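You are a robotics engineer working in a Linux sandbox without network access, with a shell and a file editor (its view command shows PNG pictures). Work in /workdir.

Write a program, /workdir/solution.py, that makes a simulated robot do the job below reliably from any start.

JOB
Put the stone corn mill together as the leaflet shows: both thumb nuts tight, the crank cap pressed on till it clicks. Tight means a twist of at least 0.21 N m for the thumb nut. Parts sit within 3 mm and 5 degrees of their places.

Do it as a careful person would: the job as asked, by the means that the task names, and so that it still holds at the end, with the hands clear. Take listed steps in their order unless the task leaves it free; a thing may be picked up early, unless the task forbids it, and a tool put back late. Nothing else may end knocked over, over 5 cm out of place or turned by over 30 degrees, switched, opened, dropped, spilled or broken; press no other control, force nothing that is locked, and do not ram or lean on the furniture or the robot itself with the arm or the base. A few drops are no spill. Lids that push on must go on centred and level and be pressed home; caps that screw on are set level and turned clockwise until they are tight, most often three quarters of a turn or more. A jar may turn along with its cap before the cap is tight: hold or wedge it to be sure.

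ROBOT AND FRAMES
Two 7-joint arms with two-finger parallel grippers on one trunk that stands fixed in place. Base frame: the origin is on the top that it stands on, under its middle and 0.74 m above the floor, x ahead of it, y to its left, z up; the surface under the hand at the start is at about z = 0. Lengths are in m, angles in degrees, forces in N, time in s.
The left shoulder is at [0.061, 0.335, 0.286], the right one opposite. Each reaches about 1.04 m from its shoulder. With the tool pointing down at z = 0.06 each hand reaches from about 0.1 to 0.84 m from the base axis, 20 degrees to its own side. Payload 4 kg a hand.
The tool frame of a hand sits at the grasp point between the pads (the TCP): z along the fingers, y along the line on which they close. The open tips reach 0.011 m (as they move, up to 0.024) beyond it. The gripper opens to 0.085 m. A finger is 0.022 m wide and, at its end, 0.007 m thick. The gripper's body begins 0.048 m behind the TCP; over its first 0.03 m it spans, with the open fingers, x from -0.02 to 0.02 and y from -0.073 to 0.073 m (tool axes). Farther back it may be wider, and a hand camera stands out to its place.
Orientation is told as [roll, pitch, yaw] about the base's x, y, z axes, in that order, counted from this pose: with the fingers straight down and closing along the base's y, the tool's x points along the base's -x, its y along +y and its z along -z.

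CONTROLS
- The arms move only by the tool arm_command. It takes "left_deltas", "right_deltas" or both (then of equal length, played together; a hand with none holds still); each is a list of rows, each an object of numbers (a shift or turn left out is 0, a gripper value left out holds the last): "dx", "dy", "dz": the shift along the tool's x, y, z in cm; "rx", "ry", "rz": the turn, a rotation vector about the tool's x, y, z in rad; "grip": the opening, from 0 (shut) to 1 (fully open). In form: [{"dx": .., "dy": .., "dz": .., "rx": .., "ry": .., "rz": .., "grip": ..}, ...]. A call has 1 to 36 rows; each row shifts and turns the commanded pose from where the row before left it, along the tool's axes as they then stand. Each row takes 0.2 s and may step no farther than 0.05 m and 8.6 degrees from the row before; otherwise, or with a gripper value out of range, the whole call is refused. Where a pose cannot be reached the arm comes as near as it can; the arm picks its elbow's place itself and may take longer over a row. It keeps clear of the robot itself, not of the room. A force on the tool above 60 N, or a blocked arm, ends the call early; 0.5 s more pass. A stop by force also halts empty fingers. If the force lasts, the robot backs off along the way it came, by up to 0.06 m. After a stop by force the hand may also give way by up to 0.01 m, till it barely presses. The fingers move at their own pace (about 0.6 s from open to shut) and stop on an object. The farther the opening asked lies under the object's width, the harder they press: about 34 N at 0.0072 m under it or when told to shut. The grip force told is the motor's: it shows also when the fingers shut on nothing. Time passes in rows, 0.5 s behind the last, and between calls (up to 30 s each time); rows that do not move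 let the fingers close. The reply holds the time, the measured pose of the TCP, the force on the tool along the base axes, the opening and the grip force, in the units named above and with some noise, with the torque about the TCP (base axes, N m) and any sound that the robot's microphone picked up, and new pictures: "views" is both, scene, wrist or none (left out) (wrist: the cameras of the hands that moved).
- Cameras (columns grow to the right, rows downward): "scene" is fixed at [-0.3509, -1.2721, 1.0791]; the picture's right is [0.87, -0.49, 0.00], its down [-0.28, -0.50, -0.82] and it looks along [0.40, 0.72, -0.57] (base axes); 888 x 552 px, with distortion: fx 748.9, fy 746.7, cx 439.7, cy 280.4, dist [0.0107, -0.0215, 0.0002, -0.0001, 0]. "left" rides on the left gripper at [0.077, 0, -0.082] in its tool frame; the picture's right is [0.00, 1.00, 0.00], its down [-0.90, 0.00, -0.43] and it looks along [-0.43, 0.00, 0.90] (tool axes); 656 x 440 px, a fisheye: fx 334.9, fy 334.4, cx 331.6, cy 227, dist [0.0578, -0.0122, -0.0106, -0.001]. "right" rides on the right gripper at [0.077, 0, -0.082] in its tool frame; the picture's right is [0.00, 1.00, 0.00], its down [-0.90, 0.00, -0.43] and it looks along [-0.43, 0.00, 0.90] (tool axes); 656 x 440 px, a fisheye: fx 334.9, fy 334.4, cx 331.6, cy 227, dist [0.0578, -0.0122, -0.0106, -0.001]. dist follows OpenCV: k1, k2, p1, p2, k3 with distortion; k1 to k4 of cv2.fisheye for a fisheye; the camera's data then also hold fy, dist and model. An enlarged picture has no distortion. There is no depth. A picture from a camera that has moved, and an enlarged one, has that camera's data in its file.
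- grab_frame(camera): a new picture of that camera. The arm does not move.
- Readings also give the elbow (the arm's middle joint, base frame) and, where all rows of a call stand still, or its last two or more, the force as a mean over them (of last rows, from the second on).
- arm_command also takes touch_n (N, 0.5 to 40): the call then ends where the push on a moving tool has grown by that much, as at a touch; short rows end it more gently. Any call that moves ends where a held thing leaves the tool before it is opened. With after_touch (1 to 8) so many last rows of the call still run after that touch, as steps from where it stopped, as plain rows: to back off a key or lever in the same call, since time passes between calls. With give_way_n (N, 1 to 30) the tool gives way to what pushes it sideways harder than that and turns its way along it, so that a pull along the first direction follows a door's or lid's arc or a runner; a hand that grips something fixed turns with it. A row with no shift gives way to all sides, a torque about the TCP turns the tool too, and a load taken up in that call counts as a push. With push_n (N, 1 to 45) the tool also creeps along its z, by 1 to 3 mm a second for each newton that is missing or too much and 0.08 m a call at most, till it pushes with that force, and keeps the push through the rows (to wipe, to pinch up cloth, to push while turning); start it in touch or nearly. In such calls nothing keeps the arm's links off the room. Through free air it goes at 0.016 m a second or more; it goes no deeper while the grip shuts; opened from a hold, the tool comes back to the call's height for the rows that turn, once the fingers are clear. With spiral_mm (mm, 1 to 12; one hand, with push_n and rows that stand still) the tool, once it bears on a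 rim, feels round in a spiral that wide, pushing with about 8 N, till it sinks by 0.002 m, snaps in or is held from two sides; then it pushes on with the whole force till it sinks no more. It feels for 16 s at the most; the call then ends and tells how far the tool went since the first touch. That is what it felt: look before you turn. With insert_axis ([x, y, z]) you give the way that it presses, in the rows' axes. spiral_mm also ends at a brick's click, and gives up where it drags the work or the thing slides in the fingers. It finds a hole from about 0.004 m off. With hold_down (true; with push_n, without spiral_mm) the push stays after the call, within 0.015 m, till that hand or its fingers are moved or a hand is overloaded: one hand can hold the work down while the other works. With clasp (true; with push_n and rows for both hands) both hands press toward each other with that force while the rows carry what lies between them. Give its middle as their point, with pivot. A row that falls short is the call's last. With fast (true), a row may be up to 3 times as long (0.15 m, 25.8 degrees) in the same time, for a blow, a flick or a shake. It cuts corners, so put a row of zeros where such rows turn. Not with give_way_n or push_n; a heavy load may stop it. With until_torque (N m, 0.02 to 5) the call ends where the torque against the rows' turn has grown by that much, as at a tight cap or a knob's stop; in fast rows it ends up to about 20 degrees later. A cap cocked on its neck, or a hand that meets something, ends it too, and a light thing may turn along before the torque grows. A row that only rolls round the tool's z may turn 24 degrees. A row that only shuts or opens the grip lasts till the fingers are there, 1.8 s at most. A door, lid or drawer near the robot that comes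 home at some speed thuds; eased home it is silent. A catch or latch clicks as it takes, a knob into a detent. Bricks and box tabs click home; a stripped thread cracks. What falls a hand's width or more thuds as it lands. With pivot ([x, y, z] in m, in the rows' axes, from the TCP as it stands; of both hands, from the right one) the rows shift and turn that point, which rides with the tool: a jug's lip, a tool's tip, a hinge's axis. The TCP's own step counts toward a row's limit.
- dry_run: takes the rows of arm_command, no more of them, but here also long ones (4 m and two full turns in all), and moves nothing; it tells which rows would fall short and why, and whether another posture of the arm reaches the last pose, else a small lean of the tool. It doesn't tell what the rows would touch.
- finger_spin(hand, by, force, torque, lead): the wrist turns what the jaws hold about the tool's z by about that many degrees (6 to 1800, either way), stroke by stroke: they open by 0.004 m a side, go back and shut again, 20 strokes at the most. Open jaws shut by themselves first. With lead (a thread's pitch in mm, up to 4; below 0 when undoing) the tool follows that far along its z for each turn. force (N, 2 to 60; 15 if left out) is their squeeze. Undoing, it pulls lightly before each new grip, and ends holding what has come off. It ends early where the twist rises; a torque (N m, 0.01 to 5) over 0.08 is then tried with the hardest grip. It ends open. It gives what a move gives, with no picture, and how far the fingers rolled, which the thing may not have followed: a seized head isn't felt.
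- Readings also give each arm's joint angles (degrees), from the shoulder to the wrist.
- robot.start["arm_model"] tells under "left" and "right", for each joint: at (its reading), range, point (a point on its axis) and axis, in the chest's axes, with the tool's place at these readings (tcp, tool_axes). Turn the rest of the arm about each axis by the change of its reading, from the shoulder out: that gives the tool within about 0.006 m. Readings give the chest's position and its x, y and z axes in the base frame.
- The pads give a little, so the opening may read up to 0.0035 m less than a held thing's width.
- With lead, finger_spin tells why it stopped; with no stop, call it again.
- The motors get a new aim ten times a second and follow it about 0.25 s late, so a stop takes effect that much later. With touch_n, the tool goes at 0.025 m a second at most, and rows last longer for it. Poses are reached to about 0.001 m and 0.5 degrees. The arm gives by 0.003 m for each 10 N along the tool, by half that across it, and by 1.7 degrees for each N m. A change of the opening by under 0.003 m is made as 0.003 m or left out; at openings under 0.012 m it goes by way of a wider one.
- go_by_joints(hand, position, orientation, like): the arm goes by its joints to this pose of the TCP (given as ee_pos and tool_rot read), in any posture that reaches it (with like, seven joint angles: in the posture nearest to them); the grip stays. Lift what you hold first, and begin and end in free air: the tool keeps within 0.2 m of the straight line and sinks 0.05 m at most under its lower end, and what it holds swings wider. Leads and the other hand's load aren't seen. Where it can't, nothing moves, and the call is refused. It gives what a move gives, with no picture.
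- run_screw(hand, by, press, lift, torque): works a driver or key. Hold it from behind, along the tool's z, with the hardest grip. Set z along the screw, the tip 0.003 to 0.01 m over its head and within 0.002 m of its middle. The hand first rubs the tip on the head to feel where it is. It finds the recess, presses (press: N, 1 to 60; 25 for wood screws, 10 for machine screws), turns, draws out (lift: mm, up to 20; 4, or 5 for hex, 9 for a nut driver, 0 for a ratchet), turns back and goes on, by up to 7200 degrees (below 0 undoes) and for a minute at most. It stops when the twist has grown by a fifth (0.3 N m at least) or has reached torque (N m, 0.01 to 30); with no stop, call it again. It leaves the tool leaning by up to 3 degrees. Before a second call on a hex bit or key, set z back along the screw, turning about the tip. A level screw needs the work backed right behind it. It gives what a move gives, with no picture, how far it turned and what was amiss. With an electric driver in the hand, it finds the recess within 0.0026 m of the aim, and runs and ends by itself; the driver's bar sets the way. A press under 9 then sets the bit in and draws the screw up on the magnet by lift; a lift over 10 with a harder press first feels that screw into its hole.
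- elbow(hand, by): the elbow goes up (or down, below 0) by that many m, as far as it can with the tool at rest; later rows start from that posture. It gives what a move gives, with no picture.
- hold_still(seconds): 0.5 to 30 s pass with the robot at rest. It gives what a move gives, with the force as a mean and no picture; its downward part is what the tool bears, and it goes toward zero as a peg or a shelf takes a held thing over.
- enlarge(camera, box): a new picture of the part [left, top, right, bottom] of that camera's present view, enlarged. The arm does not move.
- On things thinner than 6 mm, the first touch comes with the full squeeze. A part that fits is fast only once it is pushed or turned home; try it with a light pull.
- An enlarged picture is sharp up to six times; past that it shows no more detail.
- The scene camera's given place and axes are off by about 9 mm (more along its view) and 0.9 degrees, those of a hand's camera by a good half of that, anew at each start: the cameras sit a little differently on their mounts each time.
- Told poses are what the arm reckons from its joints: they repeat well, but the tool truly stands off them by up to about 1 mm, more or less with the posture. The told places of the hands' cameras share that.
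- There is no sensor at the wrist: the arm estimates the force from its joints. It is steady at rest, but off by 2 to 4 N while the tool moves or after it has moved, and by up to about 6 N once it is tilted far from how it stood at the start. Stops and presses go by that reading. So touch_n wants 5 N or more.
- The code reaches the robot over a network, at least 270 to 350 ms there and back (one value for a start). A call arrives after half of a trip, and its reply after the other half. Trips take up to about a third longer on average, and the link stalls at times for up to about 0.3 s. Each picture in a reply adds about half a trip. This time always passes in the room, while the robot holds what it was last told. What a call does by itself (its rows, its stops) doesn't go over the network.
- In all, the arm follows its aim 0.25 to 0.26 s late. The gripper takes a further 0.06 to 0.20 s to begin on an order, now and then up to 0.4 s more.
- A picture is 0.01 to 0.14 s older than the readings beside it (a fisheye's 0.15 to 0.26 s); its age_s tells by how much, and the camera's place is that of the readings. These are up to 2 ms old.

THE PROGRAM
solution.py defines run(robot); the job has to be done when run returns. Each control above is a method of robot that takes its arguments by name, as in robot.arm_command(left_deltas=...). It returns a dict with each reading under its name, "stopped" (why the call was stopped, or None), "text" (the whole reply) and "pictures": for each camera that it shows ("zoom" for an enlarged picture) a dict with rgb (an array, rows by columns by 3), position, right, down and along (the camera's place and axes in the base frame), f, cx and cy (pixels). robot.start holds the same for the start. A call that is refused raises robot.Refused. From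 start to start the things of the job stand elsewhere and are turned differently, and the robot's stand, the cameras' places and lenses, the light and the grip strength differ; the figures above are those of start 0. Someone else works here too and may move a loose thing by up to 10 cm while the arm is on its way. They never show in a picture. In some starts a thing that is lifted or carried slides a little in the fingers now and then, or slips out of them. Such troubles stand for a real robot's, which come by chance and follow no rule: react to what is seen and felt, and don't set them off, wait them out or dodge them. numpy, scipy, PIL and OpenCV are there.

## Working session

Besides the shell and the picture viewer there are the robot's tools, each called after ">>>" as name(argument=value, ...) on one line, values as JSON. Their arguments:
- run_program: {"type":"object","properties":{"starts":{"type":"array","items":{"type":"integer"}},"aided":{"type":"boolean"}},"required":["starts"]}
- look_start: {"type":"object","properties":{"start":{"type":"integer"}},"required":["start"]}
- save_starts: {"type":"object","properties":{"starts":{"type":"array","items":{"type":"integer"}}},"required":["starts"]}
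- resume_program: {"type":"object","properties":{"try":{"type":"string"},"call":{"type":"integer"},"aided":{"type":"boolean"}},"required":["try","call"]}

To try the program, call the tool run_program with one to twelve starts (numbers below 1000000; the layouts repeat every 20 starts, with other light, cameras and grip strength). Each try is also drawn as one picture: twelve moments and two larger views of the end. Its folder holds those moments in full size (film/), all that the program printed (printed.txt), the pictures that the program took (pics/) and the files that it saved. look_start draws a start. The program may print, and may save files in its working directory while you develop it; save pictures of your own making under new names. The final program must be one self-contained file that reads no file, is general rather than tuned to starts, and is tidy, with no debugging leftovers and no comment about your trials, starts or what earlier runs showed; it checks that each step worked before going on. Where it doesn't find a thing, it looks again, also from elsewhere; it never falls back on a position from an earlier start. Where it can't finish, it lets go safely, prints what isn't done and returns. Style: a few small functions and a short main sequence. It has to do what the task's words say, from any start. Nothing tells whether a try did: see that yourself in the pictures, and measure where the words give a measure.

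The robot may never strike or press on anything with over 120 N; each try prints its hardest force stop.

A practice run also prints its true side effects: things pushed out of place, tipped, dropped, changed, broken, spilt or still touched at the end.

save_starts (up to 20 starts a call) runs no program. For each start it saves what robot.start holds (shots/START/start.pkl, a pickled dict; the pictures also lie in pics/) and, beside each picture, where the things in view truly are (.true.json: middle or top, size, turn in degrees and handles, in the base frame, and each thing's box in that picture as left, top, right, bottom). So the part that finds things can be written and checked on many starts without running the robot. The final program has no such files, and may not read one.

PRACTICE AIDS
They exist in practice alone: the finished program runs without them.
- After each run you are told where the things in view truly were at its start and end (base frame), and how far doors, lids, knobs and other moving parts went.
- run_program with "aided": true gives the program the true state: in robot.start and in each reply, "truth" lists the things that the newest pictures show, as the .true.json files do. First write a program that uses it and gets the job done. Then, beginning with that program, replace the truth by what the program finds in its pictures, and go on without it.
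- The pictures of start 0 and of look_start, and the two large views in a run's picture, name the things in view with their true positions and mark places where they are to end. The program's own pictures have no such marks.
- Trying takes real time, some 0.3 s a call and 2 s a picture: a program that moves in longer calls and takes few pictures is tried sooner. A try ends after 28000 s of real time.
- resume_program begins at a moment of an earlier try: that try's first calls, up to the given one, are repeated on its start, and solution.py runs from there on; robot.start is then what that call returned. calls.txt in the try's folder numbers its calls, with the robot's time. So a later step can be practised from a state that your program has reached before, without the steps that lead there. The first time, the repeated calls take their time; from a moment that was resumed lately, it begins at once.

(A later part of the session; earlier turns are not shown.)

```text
#11 t33 r  p[328.1, 13.6, 171.9] d[-0.2, 0.1, -0.1] F[0, 2, 0] w85.3 q[49, 26, -4, 100, 2, 54, -82]  
    (o014)    calibrate 0.83 [-3.14, 5.29, 2.79] [-0.05, -0.09, 0.07] [322.06, 10.11, 12.0] -0.22
#15 t40 r  p[321.7, -86.0, 177.3] d[0.0, -0.1, 0.3] F[0, 2, 1] w85.3 q[27, 18, -20, 113, 8, 50, -8]  
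    (o017)    calibrate 0.81 [-0.41, -0.44, -0.04] [-0.09, 0.1, -0.08] [322.22, 10.11, 12.0] -0.06
#18 t47 r  p[322.3, 9.6, 172.2] d[0.1, -0.5, 0.2] F[0, 1, 0] w85.3 q[24, 31, -42, 101, 25, 58, 57]  
    (o021)    calibrate 0.8 [-0.02, 0.11, 0.04] [0.02, 0.02, 0.0] [322.18, 10.05, 12.0] -0.08
#22 t56 r  p[360.0, -189.6, 250.7] d[0.0, 0.4, 0.7] F[0, 2, 0] w85.3 q[10, 8, -16, 110, 2, 63, -27]  
survey 23
#24 t61 r  p[420.2, -474.7, 340.3] d[0.2, 0.3, 0.3] F[0, 0, 0] w85.3 q[-17, 10, 6, 89, -1, 81, 24]  
survey 25
#26 t66 l  p[321.4, 10.0, 253.5] d[-0.8, -0.0, 1.5] F[0, 2, 1] w85.3 q[33, 19, -23, 96, 8, 67, -8]  
    (o027)    calibrate 0.88 [-0.42, 0.13, 2.92] [-0.17, 0.05, 0.05] [324.33, 4.74, 12.0] -0.03
#28 t70 l  p[324.2, -91.3, 176.9] d[-0.1, -0.0, -0.1] F[-1, 2, 1] w85.3 q[44, 34, -23, 87, 14, 62, -12]  
    (o030)    calibrate 0.87 [-2.09, 1.0, 0.97] [-0.01, -0.12, 0.48] [325.11, 7.25, 12.0] -0.47
#31 t76 l  p[324.4, 7.5, 171.9] d[-0.7, 0.3, -0.1] F[0, 1, 1] w85.3 q[21, 30, -43, 103, 24, 57, 57]  
    (o034)    calibrate 0.87 [-0.51, 3.98, 2.15] [-0.09, 0.13, -0.13] [322.34, 11.34, 12.0] -0.21
#35 t83 l  p[322.6, 107.9, 177.0] d[-0.1, 0.6, -0.0] F[-2, 0, 1] w85.3 q[22, 16, -22, 116, 8, 50, -8]  
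    (o037)    calibrate 0.86 [-0.45, -0.62, -0.16] [-0.05, 0.16, -0.3] [321.97, 10.96, 12.0] 0.12
#38 t90 l  p[322.0, 10.9, 171.9] d[0.0, -0.1, -0.1] F[0, 2, 2] w85.3 q[46, 23, -7, 104, 3, 52, -83]  
    (o041)    calibrate 0.79 [0.04, 0.17, -0.1] [0.06, -0.02, -0.01] [322.01, 10.87, 12.0] 0.14
#42 t97 l  p[359.0, 210.6, 250.1] d[-1.0, -0.3, 0.1] F[-1, 1, 1] w85.3 q[20, 6, -2, 112, 0, 62, -22]  
survey 43
#44 t101 l  p[419.7, 326.3, 340.1] d[-0.3, 0.9, 0.1] F[-1, 1, 0] w85.3 q[7, 7, 8, 93, -1, 80, 1]  
survey 45
== state 0 after call 45

start 24: the program ran to its end; ended at 101 s after 44 calls; force stops 0; side effects: none; picture: runs/013_start24/film.png
truly, at the start (base frame, m): masa pan middle [0.453, 0.285, 0.027], turned -179.0 degrees; mill spindle middle [0.482, 0.125, 0.097], turned -90.0 degrees; lower millstone middle [0.286, 0.294, 0.029], turned -104.0 degrees; upper millstone middle [0.277, 0.14, 0.03], turned -90.0 degrees; feed worm middle [0.526, 0.019, 0.041], turned 92.0 degrees; spacer sleeve middle [0.255, -0.026, 0.03], turned -94.0 degrees; spacer sleeve middle [0.246, -0.121, 0.03], turned -138.0 degrees; mill hopper middle [0.492, -0.346, 0.035], turned -91.0 degrees; mill crank middle [0.341, -0.394, 0.034], turned -45.0 degrees; thumb nut middle [0.297, -0.295, 0.021], turned -52.0 degrees; thumb nut middle [0.39, -0.305, 0.021], turned -71.0 degrees; crank cap middle [0.321, -0.227, 0.02], turned 2.0 degrees; mill leaflet middle [0.671, 0.082, 0.133], turned -90.0 degrees; mill foot middle [0.372, -0.04, 0.078], turned -90.0 degrees; white parts board middle [0.372, -0.04, 0.024], turned -90.0 degrees
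truly, at the end (base frame, m): masa pan middle [0.453, 0.285, 0.027], turned -179.0 degrees; mill spindle middle [0.482, 0.125, 0.097], turned -90.0 degrees; lower millstone middle [0.286, 0.294, 0.029], turned -104.0 degrees; upper millstone middle [0.277, 0.14, 0.03], turned -90.0 degrees; feed worm middle [0.526, 0.019, 0.041], turned 92.0 degrees; spacer sleeve middle [0.255, -0.026, 0.03], turned -94.0 degrees; spacer sleeve middle [0.246, -0.121, 0.03], turned -138.0 degrees; mill hopper middle [0.492, -0.346, 0.035], turned -91.0 degrees; mill crank middle [0.341, -0.394, 0.034], turned -45.0 degrees; thumb nut middle [0.297, -0.295, 0.021], turned -52.0 degrees; thumb nut middle [0.39, -0.305, 0.021], turned -71.0 degrees; crank cap middle [0.321, -0.227, 0.02], turned 2.0 degrees; red salsa jar middle [0.252, -0.535, 0.036], turned -100.0 degrees; green salsa jar middle [0.272, -0.625, 0.036], turned -98.0 degrees; masa flour box middle [0.292, -0.73, 0.038], turned -7.0 degrees; mill leaflet middle [0.671, 0.082, 0.133], turned -90.0 degrees
 jar', 'mill leaflet']
#5 t21 r  p[371.7, -40.2, 252.6] d[-0.3, -0.2, 0.6] F[-1, -1, 1] w85.1 q[26, 21, -23, 93, 8, 68, -8]  
    (o006)    calibrate 0.86 [0.38, -0.5, 3.75] [0.02, 0.08, -0.07] [374.41, -35.73, 12.0] -0.25
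#7 t25 r  p[374.2, 60.1, 177.0] d[-0.6, -0.2, -0.0] F[1, -1, 0] w85.1 q[37, 35, -23, 86, 15, 62, -12]  
    (o009)    calibrate 0.86 [2.52, -0.76, -0.04] [0.03, 0.1, -0.18] [376.82, -37.34, 12.0] 0.03
#10 t31 r  p[376.9, -37.2, 172.0] d[0.1, 0.1, -0.0] F[1, 0, 0] w85.1 q[42, 25, -1, 101, 0, 54, -80]  
    (o013)    calibrate 0.84 [-1.86, 4.25, 2.63] [-0.02, 0.02, 0.13] [372.23, -39.83, 12.0] -0.13
#14 t38 r  p[372.0, -135.7, 176.9] d[-0.0, 0.1, -0.1] F[0, 0, 1] w85.1 q[20, 18, -15, 112, 6, 50, -6]  
    (o016)    calibrate 0.82 [-0.22, -0.02, -0.3] [0.01, 0.04, -0.11] [372.38, -39.83, 12.0] 0.02
#17 t45 r  p[372.4, -39.7, 172.1] d[0.0, 0.1, 0.1] F[0, -2, 0] w85.1 q[18, 30, -37, 101, 21, 56, 60]  
    (o020)    calibrate 0.82 [0.03, -0.03, -0.01] [0.0, 0.0, 0.0] [372.41, -39.86, 12.0] 0.02
#21 t55 r  p[360.0, -239.5, 250.4] d[0.0, 0.4, 0.4] F[1, 0, 0] w85.1 q[4, 5, -14, 112, 1, 62, -18]  
survey 22
#23 t59 r  p[419.2, -499.8, 340.0] d[-0.8, 0.1, 0.0] F[0, 0, 0] w85.1 q[-20, 12, 7, 87, -2, 81, 27]  
survey 24
#25 t65 l  p[372.3, -39.9, 251.8] d[-0.1, -0.0, -0.2] F[2, 1, 0] w85.1 q[36, 28, -21, 82, 10, 72, -9]  
    (o026)    calibrate 0.88 [0.5, -0.27, 0.48] [-0.19, 0.03, 0.05] [373.85, -38.45, 12.0] 0.13
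#27 t69 l  p[374.2, -134.6, 177.7] d[0.1, -0.2, 0.7] F[0, 1, -1] w85.1 q[45, 42, -20, 72, 14, 69, -10]  
    (o029)    calibrate 0.85 [-1.89, -0.21, 0.96] [-0.14, -0.29, 0.3] [375.54, -35.75, 12.0] -0.06
#30 t74 l  p[374.6, -35.8, 172.5] d[-0.9, -0.0, 0.5] F[0, 2, -1] w85.1 q[25, 37, -40, 90, 26, 62, 58]  
    (o033)    calibrate 0.85 [5.18, -0.97, -0.33] [-0.02, -0.14, 0.23] [372.6, -39.25, 12.0] -0.33
#34 t82 l  p[372.9, 56.8, 177.2] d[-0.3, 0.1, 0.2] F[1, 2, -1] w85.1 q[27, 24, -19, 103, 9, 54, -9]  
    (o036)    calibrate 0.81 [-0.74, -0.78, -0.07] [-0.03, 0.19, -0.46] [372.31, -39.87, 12.0] 0.17
#37 t88 l  p[372.3, -39.7, 172.0] d[-0.0, 0.2, -0.0] F[1, 0, 1] w85.1 q[49, 31, -1, 91, 0, 58, -80]  
    (o040)    calibrate 0.8 [0.02, -0.08, -0.07] [0.01, 0.01, 0.02] [372.3, -40.02, 12.0] 0.18
#41 t96 l  p[359.7, 160.2, 250.6] d[-0.3, 0.2, 0.6] F[0, 1, -1] w85.1 q[28, 9, -2, 108, 0, 63, -29]  
survey 42
#43 t100 l  p[419.9, 300.4, 340.1] d[-0.1, 0.4, 0.1] F[-2, 1, 1] w85.1 q[12, 7, 8, 93, -1, 80, -3]  
survey 44
== state 0 after call 44

start 25: the program ran to its end; ended at 100 s after 44 calls; force stops 0; side effects: none; picture: runs/013_start25/film.png
truly, at the start (base frame, m): masa pan middle [0.509, 0.295, 0.027], turned 109.0 degrees; mill spindle middle [0.482, 0.125, 0.097], turned -90.0 degrees; lower millstone middle [0.269, 0.309, 0.029], turned 14.0 degrees; upper millstone middle [0.277, 0.14, 0.03], turned -90.0 degrees; feed worm middle [0.51, -0.022, 0.041], turned 129.0 degrees; spacer sleeve middle [0.251, -0.407, 0.03], turned 176.0 degrees; spacer sleeve middle [0.232, -0.236, 0.03], turned -15.0 degrees; mill hopper middle [0.485, -0.366, 0.035], turned -151.0 degrees; mill crank middle [0.332, -0.297, 0.034], turned -90.0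 degrees; thumb nut middle [0.276, -0.329, 0.021], turned -138.0 degrees; thumb nut middle [0.31, -0.391, 0.021], turned -16.0 degrees; crank cap middle [0.257, 0.03, 0.02], turned -41.0 degrees; mill foot middle [0.372, -0.04, 0.078], turned -90.0 degrees; white parts board middle [0.372, -0.04, 0.024], turned -90.0 degrees; mill leaflet middle [0.662, -0.04, 0.133], turned -90.0 degrees; red salsa jar middle [0.252, -0.535, 0.036], turned -100.0 degrees
truly, at the end (base frame, m): masa pan middle [0.509, 0.295, 0.027], turned 109.0 degrees; mill spindle middle [0.482, 0.125, 0.097], turned -90.0 degrees; lower millstone middle [0.269, 0.309, 0.029], turned 14.0 degrees; upper millstone middle [0.277, 0.14, 0.03], turned -90.0 degrees; feed worm middle [0.51, -0.022, 0.041], turned 129.0 degrees; spacer sleeve middle [0.251, -0.407, 0.03], turned 176.0 degrees; spacer sleeve middle [0.232, -0.236, 0.03], turned -15.0 degrees; mill hopper middle [0.485, -0.366, 0.035], turned -151.0 degrees; mill crank middle [0.332, -0.297, 0.034], turned -90.0 degrees; thumb nut middle [0.276, -0.329, 0.021], turned -138.0 degrees; thumb nut middle [0.31, -0.391, 0.021], turned -16.0 degrees; crank cap middle [0.257, 0.03, 0.02], turned -41.0 degrees; red salsa jar middle [0.252, -0.535, 0.036], turned -100.0 degrees; green salsa jar middle [0.272, -0.625, 0.036], turned -98.0 degrees; masa flour box middle [0.292, -0.73, 0.038], turned -7.0 degrees
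sa jar', 'green salsa jar']
#5 t21 r  p[371.0, -41.0, 251.2] d[-1.0, -1.0, -0.8] F[0, -1, 0] w85.1 q[26, 20, -22, 94, 8, 67, -8]  
    (o006)    calibrate 0.8 [-1.2, 2.54, -5.79] [-0.05, -0.07, 0.05] [374.57, -43.99, 12.0] 0.16
#7 t25 r  p[374.5, 52.0, 177.1] d[0.2, -0.0, 0.1] F[0, 0, 1] w85.1 q[37, 34, -22, 87, 14, 62, -12]  
    (o009)    calibrate 0.85 [1.74, -1.04, -4.68] [0.27, -0.54, 0.03] [377.24, -40.92, 12.0] 0.02
#10 t31 r  p[377.5, -39.8, 172.8] d[0.3, 1.1, 0.8] F[1, 0, 0] w85.1 q[43, 25, 0, 102, 0, 54, -80]  
    (o013)    calibrate 0.82 [-4.18, 1.87, 1.35] [-0.03, 0.01, 0.04] [372.56, -39.88, 12.0] -0.05
#14 t38 r  p[373.1, -135.5, 176.9] d[0.6, 0.4, -0.1] F[1, -1, 2] w85.1 q[20, 18, -15, 112, 6, 50, -6]  
    (o016)    calibrate 0.82 [-0.18, -0.0, -0.13] [0.0, 0.03, -0.05] [372.63, -39.87, 12.0] 0.03
#17 t45 r  p[372.8, -39.7, 172.9] d[0.2, 0.2, 0.9] F[0, -1, 1] w85.1 q[17, 30, -38, 101, 21, 57, 60]  
    (o020)    calibrate 0.8 [0.08, 0.1, -0.0] [0.02, 0.0, 0.0] [372.61, -39.96, 12.0] 0.01
#21 t55 r  p[360.5, -239.7, 250.2] d[0.5, 0.3, 0.2] F[0, -1, 1] w85.1 q[3, 5, -14, 112, 1, 62, -18]  
survey 22
#23 t59 r  p[420.8, -499.7, 340.1] d[0.8, 0.3, 0.1] F[0, -1, 1] w85.1 q[-21, 12, 6, 87, -1, 82, 27]  
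survey 24
#25 t65 l  p[372.1, -39.3, 251.9] d[-0.5, 0.7, -0.1] F[2, 0, 2] w85.1 q[36, 28, -21, 82, 10, 72, -8]  
    (o026)    calibrate 0.86 [0.24, -0.05, 1.8] [0.11, 0.03, -0.08] [375.21, -41.58, 12.0] -0.23
#27 t68 l  p[374.3, -137.4, 176.2] d[-0.5, 0.2, -0.8] F[1, 0, 0] w85.1 q[46, 42, -20, 72, 14, 68, -10]  
    (o029)    calibrate 0.85 [-0.4, 0.79, 0.16] [0.23, -0.09, 0.16] [375.73, -41.31, 12.0] -0.34
#30 t74 l  p[375.0, -41.4, 171.6] d[-0.7, -0.1, -0.4] F[0, -1, 1] w85.1 q[26, 37, -40, 89, 26, 63, 58]  
    (o033)    calibrate 0.85 [1.86, 2.62, 1.71] [-0.03, 0.01, -0.06] [372.37, -39.93, 12.0] -0.26
#34 t81 l  p[372.6, 55.8, 176.8] d[-0.2, -0.3, -0.2] F[1, -1, 1] w85.1 q[28, 24, -18, 103, 9, 54, -9]  
    (o036)    calibrate 0.82 [-0.52, -0.7, -0.17] [-0.05, 0.17, -0.38] [371.98, -40.39, 12.0] 0.14
#37 t88 l  p[372.0, -40.5, 171.8] d[0.0, -0.1, -0.2] F[1, 0, 1] w85.1 q[49, 31, 0, 90, 0, 58, -80]  
    (o040)    calibrate 0.82 [-0.08, 0.15, -0.12] [0.05, 0.01, -0.01] [372.05, -40.46, 12.0] 0.16
#41 t95 l  p[359.6, 159.2, 250.3] d[-0.4, -0.3, 0.3] F[-1, -1, 0] w85.1 q[28, 9, -2, 108, 0, 63, -30]  
survey 42
#43 t99 l  p[420.5, 299.4, 340.2] d[0.5, -0.4, 0.2] F[0, -1, 1] w85.1 q[12, 7, 9, 93, -1, 80, -4]  
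survey 44
== state 0 after call 44

start 26: the program ran to its end; ended at 101 s after 44 calls; force stops 0; side effects: none; picture: runs/013_start26/film.png
truly, at the start (base frame, m): masa pan middle [0.479, 0.313, 0.027], turned 127.0 degrees; mill spindle middle [0.482, 0.125, 0.097], turned -90.0 degrees; lower millstone middle [0.266, 0.302, 0.029], turned -147.0 degrees; upper millstone middle [0.277, 0.14, 0.03], turned -90.0 degrees; feed worm middle [0.492, -0.142, 0.041], turned -8.0 degrees; spacer sleeve middle [0.277, -0.308, 0.03], turned 138.0 degrees; spacer sleeve middle [0.311, -0.257, 0.03], turned -19.0 degrees; mill hopper middle [0.462, -0.302, 0.035], turned -90.0 degrees; mill crank middle [0.236, -0.123, 0.034], turned -72.0 degrees; thumb nut middle [0.346, -0.343, 0.021], turned -106.0 degrees; thumb nut middle [0.267, -0.378, 0.021], turned -90.0 degrees; crank cap middle [0.229, -0.338, 0.02], turned -74.0 degrees; mill foot middle [0.372, -0.04, 0.078], turned -90.0 degrees; mill leaflet middle [0.664, -0.027, 0.133], turned -87.0 degrees; white parts board middle [0.372, -0.04, 0.024], turned -90.0 degrees; red salsa jar middle [0.252, -0.535, 0.036], turned -100.0 degrees
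truly, at the end (base frame, m): masa pan middle [0.479, 0.313, 0.027], turned 127.0 degrees; mill spindle middle [0.482, 0.125, 0.097], turned -90.0 degrees; lower millstone middle [0.266, 0.302, 0.029], turned -147.0 degrees; upper millstone middle [0.277, 0.14, 0.03], turned -90.0 degrees; feed worm middle [0.492, -0.142, 0.041], turned -8.0 degrees; spacer sleeve middle [0.277, -0.308, 0.03], turned 138.0 degrees; spacer sleeve middle [0.311, -0.257, 0.03], turned -19.0 degrees; mill hopper middle [0.462, -0.302, 0.035], turned -90.0 degrees; mill crank middle [0.236, -0.123, 0.034], turned -72.0 degrees; thumb nut middle [0.346, -0.343, 0.021], turned -106.0 degrees; thumb nut middle [0.267, -0.378, 0.021], turned -90.0 degrees; crank cap middle [0.229, -0.338, 0.02], turned -74.0 degrees; red salsa jar middle [0.252, -0.535, 0.036], turned -100.0 degrees; green salsa jar middle [0.272, -0.625, 0.036], turned -98.0 degrees; masa flour box middle [0.292, -0.73, 0.038], turned -7.0 degrees
', 'green salsa jar']
#5 t22 r  p[371.7, -39.4, 253.3] d[-0.3, 0.6, 1.3] F[0, 1, 1] w85.1 q[25, 21, -24, 93, 9, 68, -8]  
    (o006)    calibrate 0.63 [0.09, 1.27, -2.61] [-0.03, -0.01, -0.1] [371.8, -39.59, 12.0] -0.22
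#7 t26 r  p[372.4, 57.4, 177.7] d[0.2, 1.0, 0.7] F[-1, 1, 1] w85.1 q[36, 35, -24, 87, 15, 62, -13]  
    (o009)    calibrate 0.88 [1.92, -3.81, -7.52] [-0.7, -0.01, 0.55] [373.53, -42.82, 12.0] -0.09
#10 t32 r  p[373.7, -42.5, 172.2] d[0.2, 0.3, 0.2] F[-1, 1, 1] w85.1 q[41, 24, -2, 102, 1, 53, -80]  
    (o013)    calibrate 0.85 [-3.12, -1.22, -0.3] [-0.07, -0.0, -0.08] [371.9, -39.95, 12.0] -0.08
#14 t38 r  p[371.6, -135.5, 177.4] d[-0.2, 0.4, 0.4] F[0, 0, 0] w85.1 q[19, 18, -16, 112, 7, 50, -7]  
    (o016)    calibrate 0.86 [-0.38, -0.03, 0.01] [-0.0, 0.06, -0.1] [372.0, -39.83, 12.0] 0.05
#17 t45 r  p[372.3, -39.9, 172.0] d[0.3, -0.1, -0.0] F[0, 0, 1] w85.1 q[17, 30, -38, 101, 22, 56, 60]  
    (o020)    calibrate 0.85 [0.03, 0.07, -0.01] [0.0, -0.0, 0.0] [371.95, -39.85, 12.0] 0.04
#21 t55 r  p[359.4, -239.4, 249.9] d[-0.6, 0.4, -0.1] F[0, 2, 0] w85.1 q[3, 5, -14, 112, 1, 62, -18]  
survey 22
#23 t60 r  p[419.9, -500.5, 340.1] d[-0.1, -0.6, 0.1] F[-1, 2, 1] w85.1 q[-21, 12, 6, 87, -1, 81, 27]  
survey 24
#25 t65 l  p[371.5, -39.2, 252.5] d[-0.4, 0.6, 0.5] F[-1, 0, 1] w85.1 q[36, 28, -21, 82, 10, 72, -9]  
    (o026)    calibrate 0.81 [0.19, -1.22, 4.69] [-0.15, 0.16, 0.14] [374.88, -42.07, 12.0] 0.2
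#27 t69 l  p[374.8, -138.0, 176.8] d[-0.4, 0.1, -0.2] F[-1, 0, 0] w85.1 q[45, 42, -20, 71, 14, 69, -10]  
    (o029)    calibrate 0.87 [-0.73, 1.22, 4.45] [-0.28, -0.31, 0.69] [373.34, -37.73, 12.0] -0.24
#30 t75 l  p[373.7, -37.7, 172.2] d[0.4, 0.0, 0.2] F[-1, 0, 1] w85.1 q[25, 37, -40, 90, 26, 63, 58]  
    (o033)    calibrate 0.89 [2.1, -0.47, -0.01] [-0.0, -0.11, 0.14] [372.46, -39.13, 12.0] -0.44
#34 t82 l  p[373.3, 56.0, 176.9] d[0.1, -0.9, -0.1] F[0, -1, 0] w85.1 q[28, 24, -18, 103, 9, 54, -9]  
    (o036)    calibrate 0.85 [-0.71, -0.73, -0.25] [-0.03, 0.22, -0.44] [372.05, -39.7, 12.0] 0.05
#37 t89 l  p[372.0, -40.1, 172.1] d[-0.0, -0.4, 0.1] F[-1, 1, 2] w85.1 q[49, 31, 0, 91, 0, 58, -80]  
    (o040)    calibrate 0.85 [0.01, -0.28, 0.04] [-0.08, 0.02, 0.02] [371.97, -39.7, 12.0] 0.04
#41 t96 l  p[359.9, 160.4, 250.0] d[-0.1, 0.1, 0.0] F[-1, -1, 0] w85.1 q[28, 9, -2, 108, 0, 63, -30]  
survey 42
#43 t101 l  p[419.1, 300.0, 340.8] d[-0.9, -0.1, 0.8] F[-1, -1, 0] w85.1 q[12, 7, 9, 93, -1, 80, -3]  
survey 44
== state 0 after call 44

start 27: the program ran to its end; ended at 99 s after 45 calls; force stops 0; side effects: none; picture: runs/013_start27/film.png
truly, at the start (base frame, m): masa pan middle [0.442, 0.255, 0.027], turned -90.0 degrees; mill spindle middle [0.482, 0.125, 0.097], turned -90.0 degrees; lower millstone middle [0.227, 0.318, 0.029], turned -26.0 degrees; upper millstone middle [0.248, 0.178, 0.03], turned -84.0 degrees; feed worm middle [0.526, -0.008, 0.041], turned -65.0 degrees; spacer sleeve middle [0.353, 0.122, 0.03], turned -28.0 degrees; spacer sleeve middle [0.227, -0.026, 0.03], turned -51.0 degrees; mill hopper middle [0.45, -0.405, 0.035], turned -85.0 degrees; mill crank middle [0.404, -0.249, 0.034], turned 13.0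 degrees; thumb nut middle [0.289, -0.279, 0.021], turned 162.0 degrees; thumb nut middle [0.223, -0.356, 0.021], turned 2.0 degrees; crank cap middle [0.27, -0.36, 0.02], turned 52.0 degrees; mill leaflet middle [0.665, -0.046, 0.133], turned -93.0 degrees; mill foot middle [0.372, -0.04, 0.078], turned -90.0 degrees; white parts board middle [0.372, -0.04, 0.024], turned -90.0 degrees
truly, at the end (base frame, m): masa pan middle [0.442, 0.255, 0.027], turned -90.0 degrees; mill spindle middle [0.482, 0.125, 0.097], turned -90.0 degrees; lower millstone middle [0.227, 0.318, 0.029], turned -26.0 degrees; upper millstone middle [0.248, 0.178, 0.03], turned -84.0 degrees; feed worm middle [0.526, -0.008, 0.041], turned -65.0 degrees; spacer sleeve middle [0.353, 0.122, 0.03], turned -28.0 degrees; spacer sleeve middle [0.227, -0.026, 0.03], turned -51.0 degrees; mill hopper middle [0.45, -0.405, 0.035], turned -85.0 degrees; mill crank middle [0.404, -0.249, 0.034], turned 13.0 degrees; thumb nut middle [0.289, -0.279, 0.021], turned 162.0 degrees; thumb nut middle [0.223, -0.356, 0.021], turned 2.0 degrees; crank cap middle [0.27, -0.36, 0.02], turned 52.0 degrees; red salsa jar middle [0.252, -0.535, 0.036], turned -100.0 degrees; green salsa jar middle [0.272, -0.625, 0.036], turned -98.0 degrees; masa flour box middle [0.292, -0.73, 0.038], turned -7.0 degrees
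8, 68, -8]  
#6 t22 r  p[371.6, -39.9, 251.8] d[-0.4, 0.1, -0.2] F[1, -1, 0] w85.3 q[26, 21, -23, 94, 8, 67, -8]  
    (o007)    calibrate 0.84 [-0.07, -2.77, 4.85] [0.23, 0.14, 0.06] [370.95, -41.38, 12.0] -0.01
#8 t26 r  p[370.1, 54.8, 177.5] d[-0.9, 0.2, 0.5] F[0, 0, 0] w85.3 q[37, 34, -23, 87, 14, 61, -12]  
    (o010)    calibrate 0.85 [2.39, -3.58, -0.08] [0.14, 0.16, 0.13] [376.16, -41.34, 12.0] -0.08
#11 t32 r  p[375.9, -41.1, 172.1] d[-0.3, 0.2, 0.1] F[0, -1, 0] w85.3 q[42, 24, 0, 102, 0, 53, -80]  
    (o014)    calibrate 0.8 [-3.9, 1.16, 0.47] [-0.04, -0.03, -0.1] [372.27, -39.97, 12.0] -0.05
#15 t38 r  p[372.4, -135.4, 177.1] d[0.2, 0.6, 0.1] F[2, 1, 0] w85.3 q[20, 18, -15, 112, 6, 50, -6]  
    (o017)    calibrate 0.82 [-0.54, -0.05, 0.16] [-0.01, 0.11, -0.09] [372.36, -39.79, 12.0] 0.1
#18 t45 r  p[372.3, -39.6, 171.6] d[-0.1, 0.2, -0.4] F[2, 0, -1] w85.3 q[18, 30, -37, 101, 21, 56, 60]  
    (o021)    calibrate 0.79 [-0.0, 0.06, -0.08] [-0.03, 0.01, 0.02] [372.24, -39.84, 12.0] 0.06
#22 t54 r  p[359.8, -240.4, 249.5] d[-0.2, -0.6, -0.5] F[1, -1, -1] w85.3 q[4, 5, -13, 113, 1, 62, -18]  
survey 23
#24 t59 r  p[421.2, -499.6, 339.4] d[1.2, 0.3, -0.6] F[0, 1, 0] w85.3 q[-20, 12, 7, 87, -2, 81, 27]  
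survey 25
#26 t64 l  p[373.8, -39.6, 251.8] d[1.6, 0.2, -0.2] F[0, -3, -2] w85.3 q[36, 28, -21, 82, 10, 72, -9]  
    (o027)    calibrate 0.85 [-0.64, -2.08, 4.86] [0.21, 0.02, 0.02] [370.88, -42.25, 12.0] 0.06
#28 t68 l  p[370.7, -138.4, 177.7] d[-0.3, -0.2, 0.7] F[-2, 0, -2] w85.3 q[46, 42, -21, 72, 15, 68, -10]  
    (o030)    calibrate 0.86 [-3.29, 0.42, 2.15] [0.05, 0.16, 0.7] [371.63, -40.16, 12.0] -0.61
#31 t74 l  p[371.1, -40.3, 172.5] d[-0.5, -0.1, 0.5] F[-1, 0, 0] w85.3 q[26, 37, -40, 90, 26, 62, 58]  
    (o034)    calibrate 0.85 [-1.27, -0.61, -0.32] [-0.08, 0.12, 0.08] [372.51, -39.99, 12.0] -0.52
#35 t81 l  p[373.3, 55.5, 176.6] d[-0.1, -0.5, -0.4] F[0, -1, 0] w85.3 q[28, 24, -19, 103, 9, 54, -9]  
    (o037)    calibrate 0.81 [-0.44, -0.71, -0.35] [-0.05, 0.18, -0.38] [371.97, -40.42, 12.0] -0.12
#38 t87 l  p[371.7, -40.4, 172.0] d[-0.3, 0.0, -0.0] F[-1, 0, 0] w85.3 q[50, 31, 0, 91, 0, 58, -80]  
    (o041)    calibrate 0.77 [0.06, -0.01, 0.0] [0.0, -0.01, 0.0] [371.94, -40.44, 12.0] -0.12
#42 t94 l  p[360.1, 159.3, 249.5] d[0.1, -0.3, -0.5] F[-1, 0, -1] w85.3 q[28, 9, -2, 108, 0, 63, -30]  
survey 43
#44 t99 l  p[420.0, 300.2, 339.8] d[0.0, 0.4, -0.2] F[0, 0, -1] w85.3 q[12, 7, 9, 93, -1, 80, -3]  
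survey 45
== state 0 after call 45

start 28: the program ran to its end; ended at 99 s after 44 calls; force stops 0; side effects: none; picture: runs/013_start28/film.png
truly, at the start (base frame, m): masa pan middle [0.381, 0.248, 0.027], turned -85.0 degrees; mill spindle middle [0.432, 0.075, 0.097], turned -90.0 degrees; lower millstone middle [0.21, 0.271, 0.029], turned -108.0 degrees; upper millstone middle [0.179, 0.028, 0.03], turned -174.0 degrees; feed worm middle [0.432, -0.162, 0.041], turned -30.0 degrees; spacer sleeve middle [0.186, -0.09, 0.03], turned -15.0 degrees; spacer sleeve middle [0.256, -0.36, 0.03], turned -43.0 degrees; mill hopper middle [0.412, -0.352, 0.035], turned -90.0 degrees; mill crank middle [0.274, -0.445, 0.034], turned 147.0 degrees; thumb nut middle [0.319, -0.313, 0.021], turned 99.0 degrees; thumb nut middle [0.178, -0.414, 0.021], turned 47.0 degrees; crank cap middle [0.203, -0.236, 0.02], turned -118.0 degrees; mill leaflet middle [0.617, -0.121, 0.133], turned -91.0 degrees; mill foot middle [0.322, -0.09, 0.078], turned -90.0 degrees; white parts board middle [0.322, -0.09, 0.024], turned -90.0 degrees
truly, at the end (base frame, m): masa pan middle [0.381, 0.248, 0.027], turned -85.0 degrees; mill spindle middle [0.432, 0.075, 0.097], turned -90.0 degrees; lower millstone middle [0.21, 0.271, 0.029], turned -108.0 degrees; upper millstone middle [0.179, 0.028, 0.03], turned -174.0 degrees; feed worm middle [0.432, -0.162, 0.041], turned -30.0 degrees; spacer sleeve middle [0.186, -0.09, 0.03], turned -15.0 degrees; spacer sleeve middle [0.256, -0.36, 0.03], turned -43.0 degrees; mill hopper middle [0.412, -0.352, 0.035], turned -90.0 degrees; mill crank middle [0.274, -0.445, 0.034], turned 147.0 degrees; thumb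 nut middle [0.319, -0.313, 0.021], turned 99.0 degrees; thumb nut middle [0.178, -0.414, 0.021], turned 47.0 degrees; crank cap middle [0.203, -0.236, 0.02], turned -118.0 degrees; red salsa jar middle [0.202, -0.585, 0.036], turned -100.0 degrees; green salsa jar middle [0.222, -0.675, 0.036], turned -98.0 degrees; masa flour box middle [0.242, -0.78, 0.038], turned -7.0 degrees
ts board']
#5 t21 r  p[320.7, -90.4, 251.3] d[-1.3, -0.4, -0.7] F[0, 0, 1] w85.1 q[22, 12, -24, 106, 5, 64, -5]  
    (o006)    calibrate 0.87 [0.5, -0.88, 1.16] [-0.08, -0.0, -0.24] [319.81, -89.33, 12.0] -0.56
#7 t24 r  p[320.6, 6.7, 176.9] d[-0.1, 0.0, -0.1] F[0, 0, 1] w85.1 q[34, 26, -25, 101, 14, 55, -13]  
    (o009)    calibrate 0.87 [4.48, -2.05, -1.03] [-0.12, -0.1, -0.32] [323.71, -91.18, 12.0] -0.33
#10 t30 r  p[324.3, -91.3, 172.3] d[0.6, -0.1, 0.3] F[0, 1, 1] w85.1 q[39, 17, -4, 115, 1, 49, -81]  
    (o013)    calibrate 0.87 [-2.44, 0.34, 0.19] [-0.03, -0.01, -0.12] [321.58, -90.06, 12.0] -0.28
#14 t37 r  p[321.6, -186.2, 176.9] d[0.5, -0.1, -0.1] F[0, 1, 0] w85.1 q[18, 10, -13, 123, 3, 47, -3]  
    (o016)    calibrate 0.87 [-0.85, -0.02, -0.05] [0.01, 0.15, -0.25] [321.81, -89.82, 12.0] 0.02
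#17 t44 r  p[321.8, -90.1, 171.6] d[-0.0, -0.3, -0.4] F[0, 0, 1] w85.1 q[17, 20, -33, 114, 14, 50, 65]  
    (o020)    calibrate 0.8 [0.17, -0.19, -0.11] [-0.04, 0.02, -0.02] [321.91, -90.04, 12.0] 0.0
#21 t54 r  p[360.2, -289.7, 250.2] d[0.2, 0.3, 0.2] F[1, 1, 0] w85.1 q[-2, 4, -10, 114, 1, 62, -8]  
survey 22
#23 t58 r  p[420.1, -524.3, 340.8] d[0.1, 0.7, 0.8] F[0, 1, 1] w85.1 q[-23, 13, 8, 85, -2, 82, 30]  
survey 24
#25 t64 l  p[320.9, -89.5, 252.5] d[-1.0, 0.5, 0.5] F[-2, -1, 0] w85.1 q[44, 30, -24, 80, 12, 73, -10]  
    (o026)    calibrate 0.83 [-0.7, 2.28, -5.23] [0.1, -0.13, -0.08] [319.16, -90.84, 12.0] -0.08
#27 t68 l  p[318.0, -186.6, 177.1] d[-1.0, 0.2, 0.1] F[1, 2, -1] w85.1 q[52, 45, -22, 67, 16, 71, -11]  
    (o029)    calibrate 0.79 [-2.07, 0.43, -0.32] [0.33, -0.17, 0.31] [321.93, -90.28, 12.0] -0.29
#30 t73 l  p[321.8, -90.2, 172.1] d[-0.1, 0.1, 0.1] F[0, 1, 1] w85.1 q[33, 40, -43, 88, 29, 64, 56]  
    (o033)    calibrate 0.72 [-0.31, 0.7, 0.1] [-0.01, -0.01, 0.03] [321.98, -89.35, 12.0] -0.39
#34 t80 l  p[322.7, 6.9, 176.4] d[0.1, 0.3, -0.6] F[2, 2, -1] w85.1 q[34, 25, -23, 103, 12, 54, -11]  
    (o036)    calibrate 0.71 [-0.99, -0.43, 0.09] [0.0, 0.21, -0.36] [321.82, -89.77, 12.0] 0.02
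#37 t87 l  p[321.8, -90.0, 171.9] d[-0.0, -0.2, -0.1] F[0, 2, 0] w85.1 q[56, 32, -4, 88, 2, 60, -82]  
    (o040)    calibrate 0.73 [-0.03, -0.07, -0.07] [-0.03, 0.02, 0.01] [321.77, -89.78, 12.0] 0.02
#41 t94 l  p[360.3, 110.0, 250.6] d[0.3, -0.2, 0.6] F[-1, -1, 0] w85.1 q[33, 12, -4, 104, 1, 64, -37]  
survey 42
#43 t98 l  p[420.2, 275.3, 339.7] d[0.2, 0.2, -0.3] F[0, 0, -1] w85.1 q[14, 7, 6, 93, -1, 80, -7]  
survey 44
== state 0 after call 44

start 29: the program ran to its end; ended at 103 s after 44 calls; force stops 0; side effects: none; picture: runs/013_start29/film.png
truly, at the start (base frame, m): masa pan middle [0.48, 0.314, 0.027], turned 27.0 degrees; mill spindle middle [0.482, 0.125, 0.097], turned -90.0 degrees; lower millstone middle [0.225, 0.31, 0.029], turned -35.0 degrees; upper millstone middle [0.277, 0.14, 0.03], turned -90.0 degrees; feed worm middle [0.492, 0.027, 0.041], turned -87.0 degrees; spacer sleeve middle [0.247, -0.062, 0.03], turned 0.0 degrees; spacer sleeve middle [0.277, -0.261, 0.03], turned -63.0 degrees; mill hopper middle [0.462, -0.302, 0.035], turned -90.0 degrees; mill crank middle [0.333, -0.315, 0.034], turned -4.0 degrees; thumb nut middle [0.267, -0.187, 0.021], turned 16.0 degrees; thumb nut middle [0.302, -0.375, 0.021], turned 38.0 degrees; crank cap middle [0.247, -0.002, 0.02], turned -61.0 degrees; mill foot middle [0.372, -0.04, 0.078], turned -90.0 degrees; white parts board middle [0.372, -0.04, 0.024], turned -90.0 degrees; mill leaflet middle [0.659, -0.039, 0.133], turned -91.0 degrees
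truly, at the end (base frame, m): masa pan middle [0.48, 0.314, 0.027], turned 27.0 degrees; mill spindle middle [0.482, 0.125, 0.097], turned -90.0 degrees; lower millstone middle [0.225, 0.31, 0.029], turned -35.0 degrees; upper millstone middle [0.277, 0.14, 0.03], turned -90.0 degrees; feed worm middle [0.492, 0.027, 0.041], turned -87.0 degrees; spacer sleeve middle [0.247, -0.062, 0.03], turned 0.0 degrees; spacer sleeve middle [0.277, -0.261, 0.03], turned -63.0 degrees; mill hopper middle [0.462, -0.302, 0.035], turned -90.0 degrees; mill crank middle [0.333, -0.315, 0.034], turned -4.0 degrees; thumb nut middle [0.267, -0.187, 0.021], turned 16.0 degrees; thumb nut middle [0.302, -0.375, 0.021], turned 38.0 degrees; crank cap middle [0.247, -0.002, 0.02], turned -61.0 degrees; red salsa jar middle [0.252, -0.535, 0.036], turned -100.0 degrees; green salsa jar middle [0.272, -0.625, 0.036], turned -98.0 degrees; masa flour box middle [0.292, -0.73, 0.038], turned -7.0 degrees
'green salsa jar']
#5 t22 r  p[372.8, -40.1, 251.1] d[0.8, -0.1, -0.9] F[0, 0, 2] w85.2 q[27, 21, -22, 94, 8, 67, -8]  
    (o006)    calibrate 0.82 [0.73, 1.95, -2.41] [-0.03, 0.15, -0.06] [372.2, -35.9, 12.0] -0.28
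#7 t26 r  p[373.8, 59.8, 176.5] d[1.1, -0.3, -0.5] F[-1, 0, 2] w85.2 q[37, 35, -22, 86, 14, 62, -12]  
    (o009)    calibrate 0.82 [4.02, -1.08, -1.12] [0.33, 0.11, -0.31] [377.14, -37.64, 12.0] -0.05
#10 t32 r  p[377.5, -37.8, 171.9] d[0.4, -0.2, -0.1] F[0, 1, 2] w85.2 q[42, 25, 0, 102, 0, 53, -80]  
    (o013)    calibrate 0.78 [-2.35, 4.66, 2.34] [-0.03, -0.03, 0.05] [371.86, -40.27, 12.0] -0.11
#14 t39 r  p[372.2, -136.5, 176.7] d[0.5, -0.2, -0.3] F[-1, 1, 1] w85.2 q[20, 18, -15, 112, 6, 50, -6]  
    (o016)    calibrate 0.79 [-0.35, -0.24, 0.03] [-0.05, 0.08, -0.05] [371.94, -40.23, 12.0] -0.0
#17 t46 r  p[371.8, -40.5, 171.7] d[-0.1, -0.3, -0.3] F[0, 0, 2] w85.2 q[18, 29, -37, 101, 20, 56, 61]  
    (o020)    calibrate 0.79 [0.02, 0.01, -0.05] [-0.0, -0.01, -0.0] [371.94, -40.21, 12.0] 0.0
#21 t56 r  p[359.6, -240.1, 249.0] d[-0.4, 0.1, -1.0] F[1, 2, 0] w85.2 q[4, 5, -13, 113, 1, 62, -18]  
survey 22
#23 t61 r  p[418.6, -500.2, 340.0] d[-1.4, -0.1, 0.0] F[-1, 1, 0] w85.2 q[-20, 12, 7, 87, -2, 81, 27]  
survey 24
#25 t66 l  p[371.7, -40.8, 252.0] d[-0.2, -0.6, 0.0] F[-1, 2, 0] w85.2 q[37, 28, -21, 82, 10, 72, -9]  
    (o026)    calibrate 0.84 [0.4, 2.62, -4.08] [-0.15, 0.08, -0.06] [374.7, -41.01, 12.0] -0.22
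#27 t70 l  p[374.6, -136.1, 176.6] d[0.3, 0.9, -0.4] F[0, 1, 0] w85.2 q[45, 42, -20, 71, 14, 69, -10]  
    (o029)    calibrate 0.85 [-2.29, 0.0, -0.18] [0.08, -0.13, 0.3] [376.92, -39.44, 12.0] -0.44
#30 t76 l  p[376.7, -39.7, 172.2] d[-0.2, -0.3, 0.2] F[0, 1, 1] w85.2 q[25, 37, -40, 89, 26, 63, 58]  
    (o033)    calibrate 0.81 [3.76, 3.2, 2.0] [-0.07, -0.11, 0.02] [372.09, -38.1, 12.0] -0.58
#34 t83 l  p[373.0, 58.1, 176.8] d[-0.1, 0.2, -0.2] F[0, 1, -1] w85.2 q[28, 24, -18, 104, 9, 54, -8]  
    (o036)    calibrate 0.76 [-1.43, -0.95, -0.27] [0.0, 0.4, -0.65] [371.6, -39.05, 12.0] 0.19
#37 t90 l  p[371.6, -38.5, 171.9] d[0.0, 0.5, -0.1] F[1, 1, 0] w85.2 q[50, 31, 0, 91, 0, 58, -80]  
    (o040)    calibrate 0.74 [-0.2, -0.11, -0.03] [-0.05, 0.05, -0.06] [371.68, -39.02, 12.0] 0.23
#41 t98 l  p[359.9, 160.5, 250.4] d[-0.1, -0.5, 0.4] F[-1, 0, 0] w85.2 q[28, 9, -1, 108, 0, 63, -30]  
survey 42
#43 t102 l  p[419.9, 300.4, 339.9] d[-0.1, -0.1, -0.1] F[0, 2, 1] w85.2 q[12, 7, 9, 93, -1, 80, -4]  
survey 44
== state 0 after call 44

start 30: the program ran to its end; ended at 100 s after 44 calls; force stops 0; side effects: none; picture: runs/013_start30/film.png
truly, at the start (base frame, m): masa pan middle [0.442, 0.255, 0.027], turned -90.0 degrees; mill spindle middle [0.482, 0.125, 0.097], turned -90.0 degrees; lower millstone middle [0.277, 0.275, 0.029], turned -90.0 degrees; upper millstone middle [0.277, 0.14, 0.03], turned -90.0 degrees; feed worm middle [0.53, 0.079, 0.041], turned -169.0 degrees; spacer sleeve middle [0.32, -0.199, 0.03], turned 177.0 degrees; spacer sleeve middle [0.23, -0.318, 0.03], turned 147.0 degrees; mill hopper middle [0.459, -0.334, 0.035], turned 79.0 degrees; mill crank middle [0.303, -0.29, 0.034], turned -90.0 degrees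; thumb nut middle [0.251, -0.119, 0.021], turned 10.0 degrees; thumb nut middle [0.226, -0.187, 0.021], turned 90.0 degrees; crank cap middle [0.253, 0.026, 0.02], turned 15.0 degrees; mill leaflet middle [0.667, 0.008, 0.133], turned -87.0 degrees; mill foot middle [0.372, -0.04, 0.078], turned -90.0 degrees; white parts board middle [0.372, -0.04, 0.024], turned -90.0 degrees
truly, at the end (base frame, m): masa pan middle [0.442, 0.255, 0.027], turned -90.0 degrees; mill spindle middle [0.482, 0.125, 0.097], turned -90.0 degrees; lower millstone middle [0.277, 0.275, 0.029], turned -90.0 degrees; upper millstone middle [0.277, 0.14, 0.03], turned -90.0 degrees; feed worm middle [0.53, 0.079, 0.041], turned -169.0 degrees; spacer sleeve middle [0.32, -0.199, 0.03], turned 177.0 degrees; spacer sleeve middle [0.23, -0.318, 0.03], turned 147.0 degrees; mill hopper middle [0.459, -0.334, 0.035], turned 79.0 degrees; mill crank middle [0.303, -0.29, 0.034], turned -90.0 degrees; thumb nut middle [0.251, -0.119, 0.021], turned 10.0 degrees; thumb nut middle [0.226, -0.187, 0.021], turned 90.0 degrees; crank cap middle [0.253, 0.026, 0.02], turned 15.0 degrees; red salsa jar middle [0.252, -0.535, 0.036], turned -100.0 degrees; green salsa jar middle [0.272, -0.625, 0.036], turned -98.0 degrees; masa flour box middle [0.292, -0.73, 0.038], turned -7.0 degrees
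', 'green salsa jar']
#5 t22 r  p[371.0, -40.0, 251.8] d[-1.0, 0.0, -0.2] F[-1, -1, 2] w85.3 q[26, 21, -24, 93, 9, 68, -9]  
    (o006)    calibrate 0.83 [0.3, -1.05, 4.98] [0.19, 0.09, 0.08] [374.7, -35.8, 12.0] 0.11
#7 t26 r  p[374.4, 60.1, 176.2] d[-0.1, -0.1, -0.8] F[0, -1, 3] w85.3 q[37, 35, -24, 86, 15, 62, -12]  
    (o009)    calibrate 0.88 [2.08, -2.58, 0.91] [0.03, 0.07, -0.04] [378.01, -36.47, 12.0] 0.03
#10 t32 r  p[378.2, -36.4, 172.2] d[0.2, 0.1, 0.2] F[0, 0, 2] w85.3 q[42, 25, -1, 101, 0, 54, -80]  
    (o013)    calibrate 0.89 [-1.84, 5.68, 3.01] [-0.02, -0.07, 0.18] [372.07, -40.09, 12.0] -0.21
#14 t38 r  p[371.6, -135.7, 177.1] d[-0.1, 0.4, 0.1] F[1, 2, 2] w85.3 q[19, 18, -16, 112, 6, 50, -6]  
    (o016)    calibrate 0.88 [-0.29, -0.1, -0.02] [-0.02, 0.06, -0.07] [372.16, -40.05, 12.0] -0.11
#17 t45 r  p[372.2, -40.0, 171.9] d[0.0, 0.1, -0.1] F[0, 1, 3] w85.3 q[17, 30, -37, 101, 21, 56, 60]  
    (o020)    calibrate 0.85 [0.01, -0.13, 0.0] [-0.01, 0.01, 0.0] [372.24, -40.09, 12.0] -0.09
#21 t55 r  p[360.4, -239.8, 250.2] d[0.4, 0.3, 0.2] F[0, 1, 0] w85.3 q[4, 5, -14, 112, 1, 62, -18]  
survey 22
#23 t60 r  p[419.8, -499.5, 339.7] d[-0.2, 0.5, -0.3] F[0, 1, 0] w85.3 q[-21, 12, 6, 87, -1, 81, 27]  
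survey 24
#25 t65 l  p[372.5, -40.0, 251.0] d[0.3, 0.1, -1.0] F[-1, 1, 0] w85.3 q[36, 28, -21, 82, 11, 72, -9]  
    (o026)    calibrate 0.9 [-0.67, 2.74, -5.69] [-0.16, -0.13, -0.19] [370.39, -41.82, 12.0] -0.46
#27 t69 l  p[370.1, -138.0, 176.5] d[0.5, -0.2, -0.5] F[-1, 1, 0] w85.3 q[46, 42, -20, 72, 15, 68, -10]  
    (o029)    calibrate 0.87 [-2.3, -1.5, -0.56] [0.1, -0.12, 0.05] [373.91, -41.32, 12.0] -0.49
#30 t74 l  p[374.7, -41.4, 171.4] d[0.8, -0.1, -0.6] F[-1, 0, 1] w85.3 q[26, 38, -40, 89, 26, 63, 58]  
    (o033)    calibrate 0.86 [0.16, 2.2, 1.1] [-0.14, 0.08, -0.07] [371.65, -39.0, 12.0] -0.33
#34 t81 l  p[372.7, 57.4, 177.0] d[0.5, 0.4, -0.0] F[-1, 1, 1] w85.3 q[27, 24, -19, 104, 9, 54, -8]  
    (o036)    calibrate 0.8 [-0.74, -0.4, 0.04] [0.02, 0.16, -0.35] [371.57, -39.49, 12.0] 0.05
#37 t88 l  p[371.8, -39.6, 171.6] d[0.2, -0.1, -0.4] F[-1, -1, 1] w85.3 q[50, 31, 0, 91, 0, 58, -80]  
    (o040)    calibrate 0.81 [0.03, 0.02, -0.34] [-0.04, -0.02, -0.06] [371.63, -39.53, 12.0] 0.08
#41 t95 l  p[359.5, 160.3, 249.6] d[-0.5, -0.2, -0.4] F[-1, 0, 1] w85.3 q[28, 9, -2, 108, 0, 63, -30]  
survey 42
#43 t99 l  p[419.2, 300.4, 339.9] d[-0.8, 0.2, -0.1] F[-2, 0, 0] w85.3 q[12, 7, 9, 93, -1, 80, -3]  
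survey 44
== state 0 after call 44

start 31: the program ran to its end; ended at 102 s after 44 calls; force stops 0; side effects: none; picture: runs/013_start31/film.png
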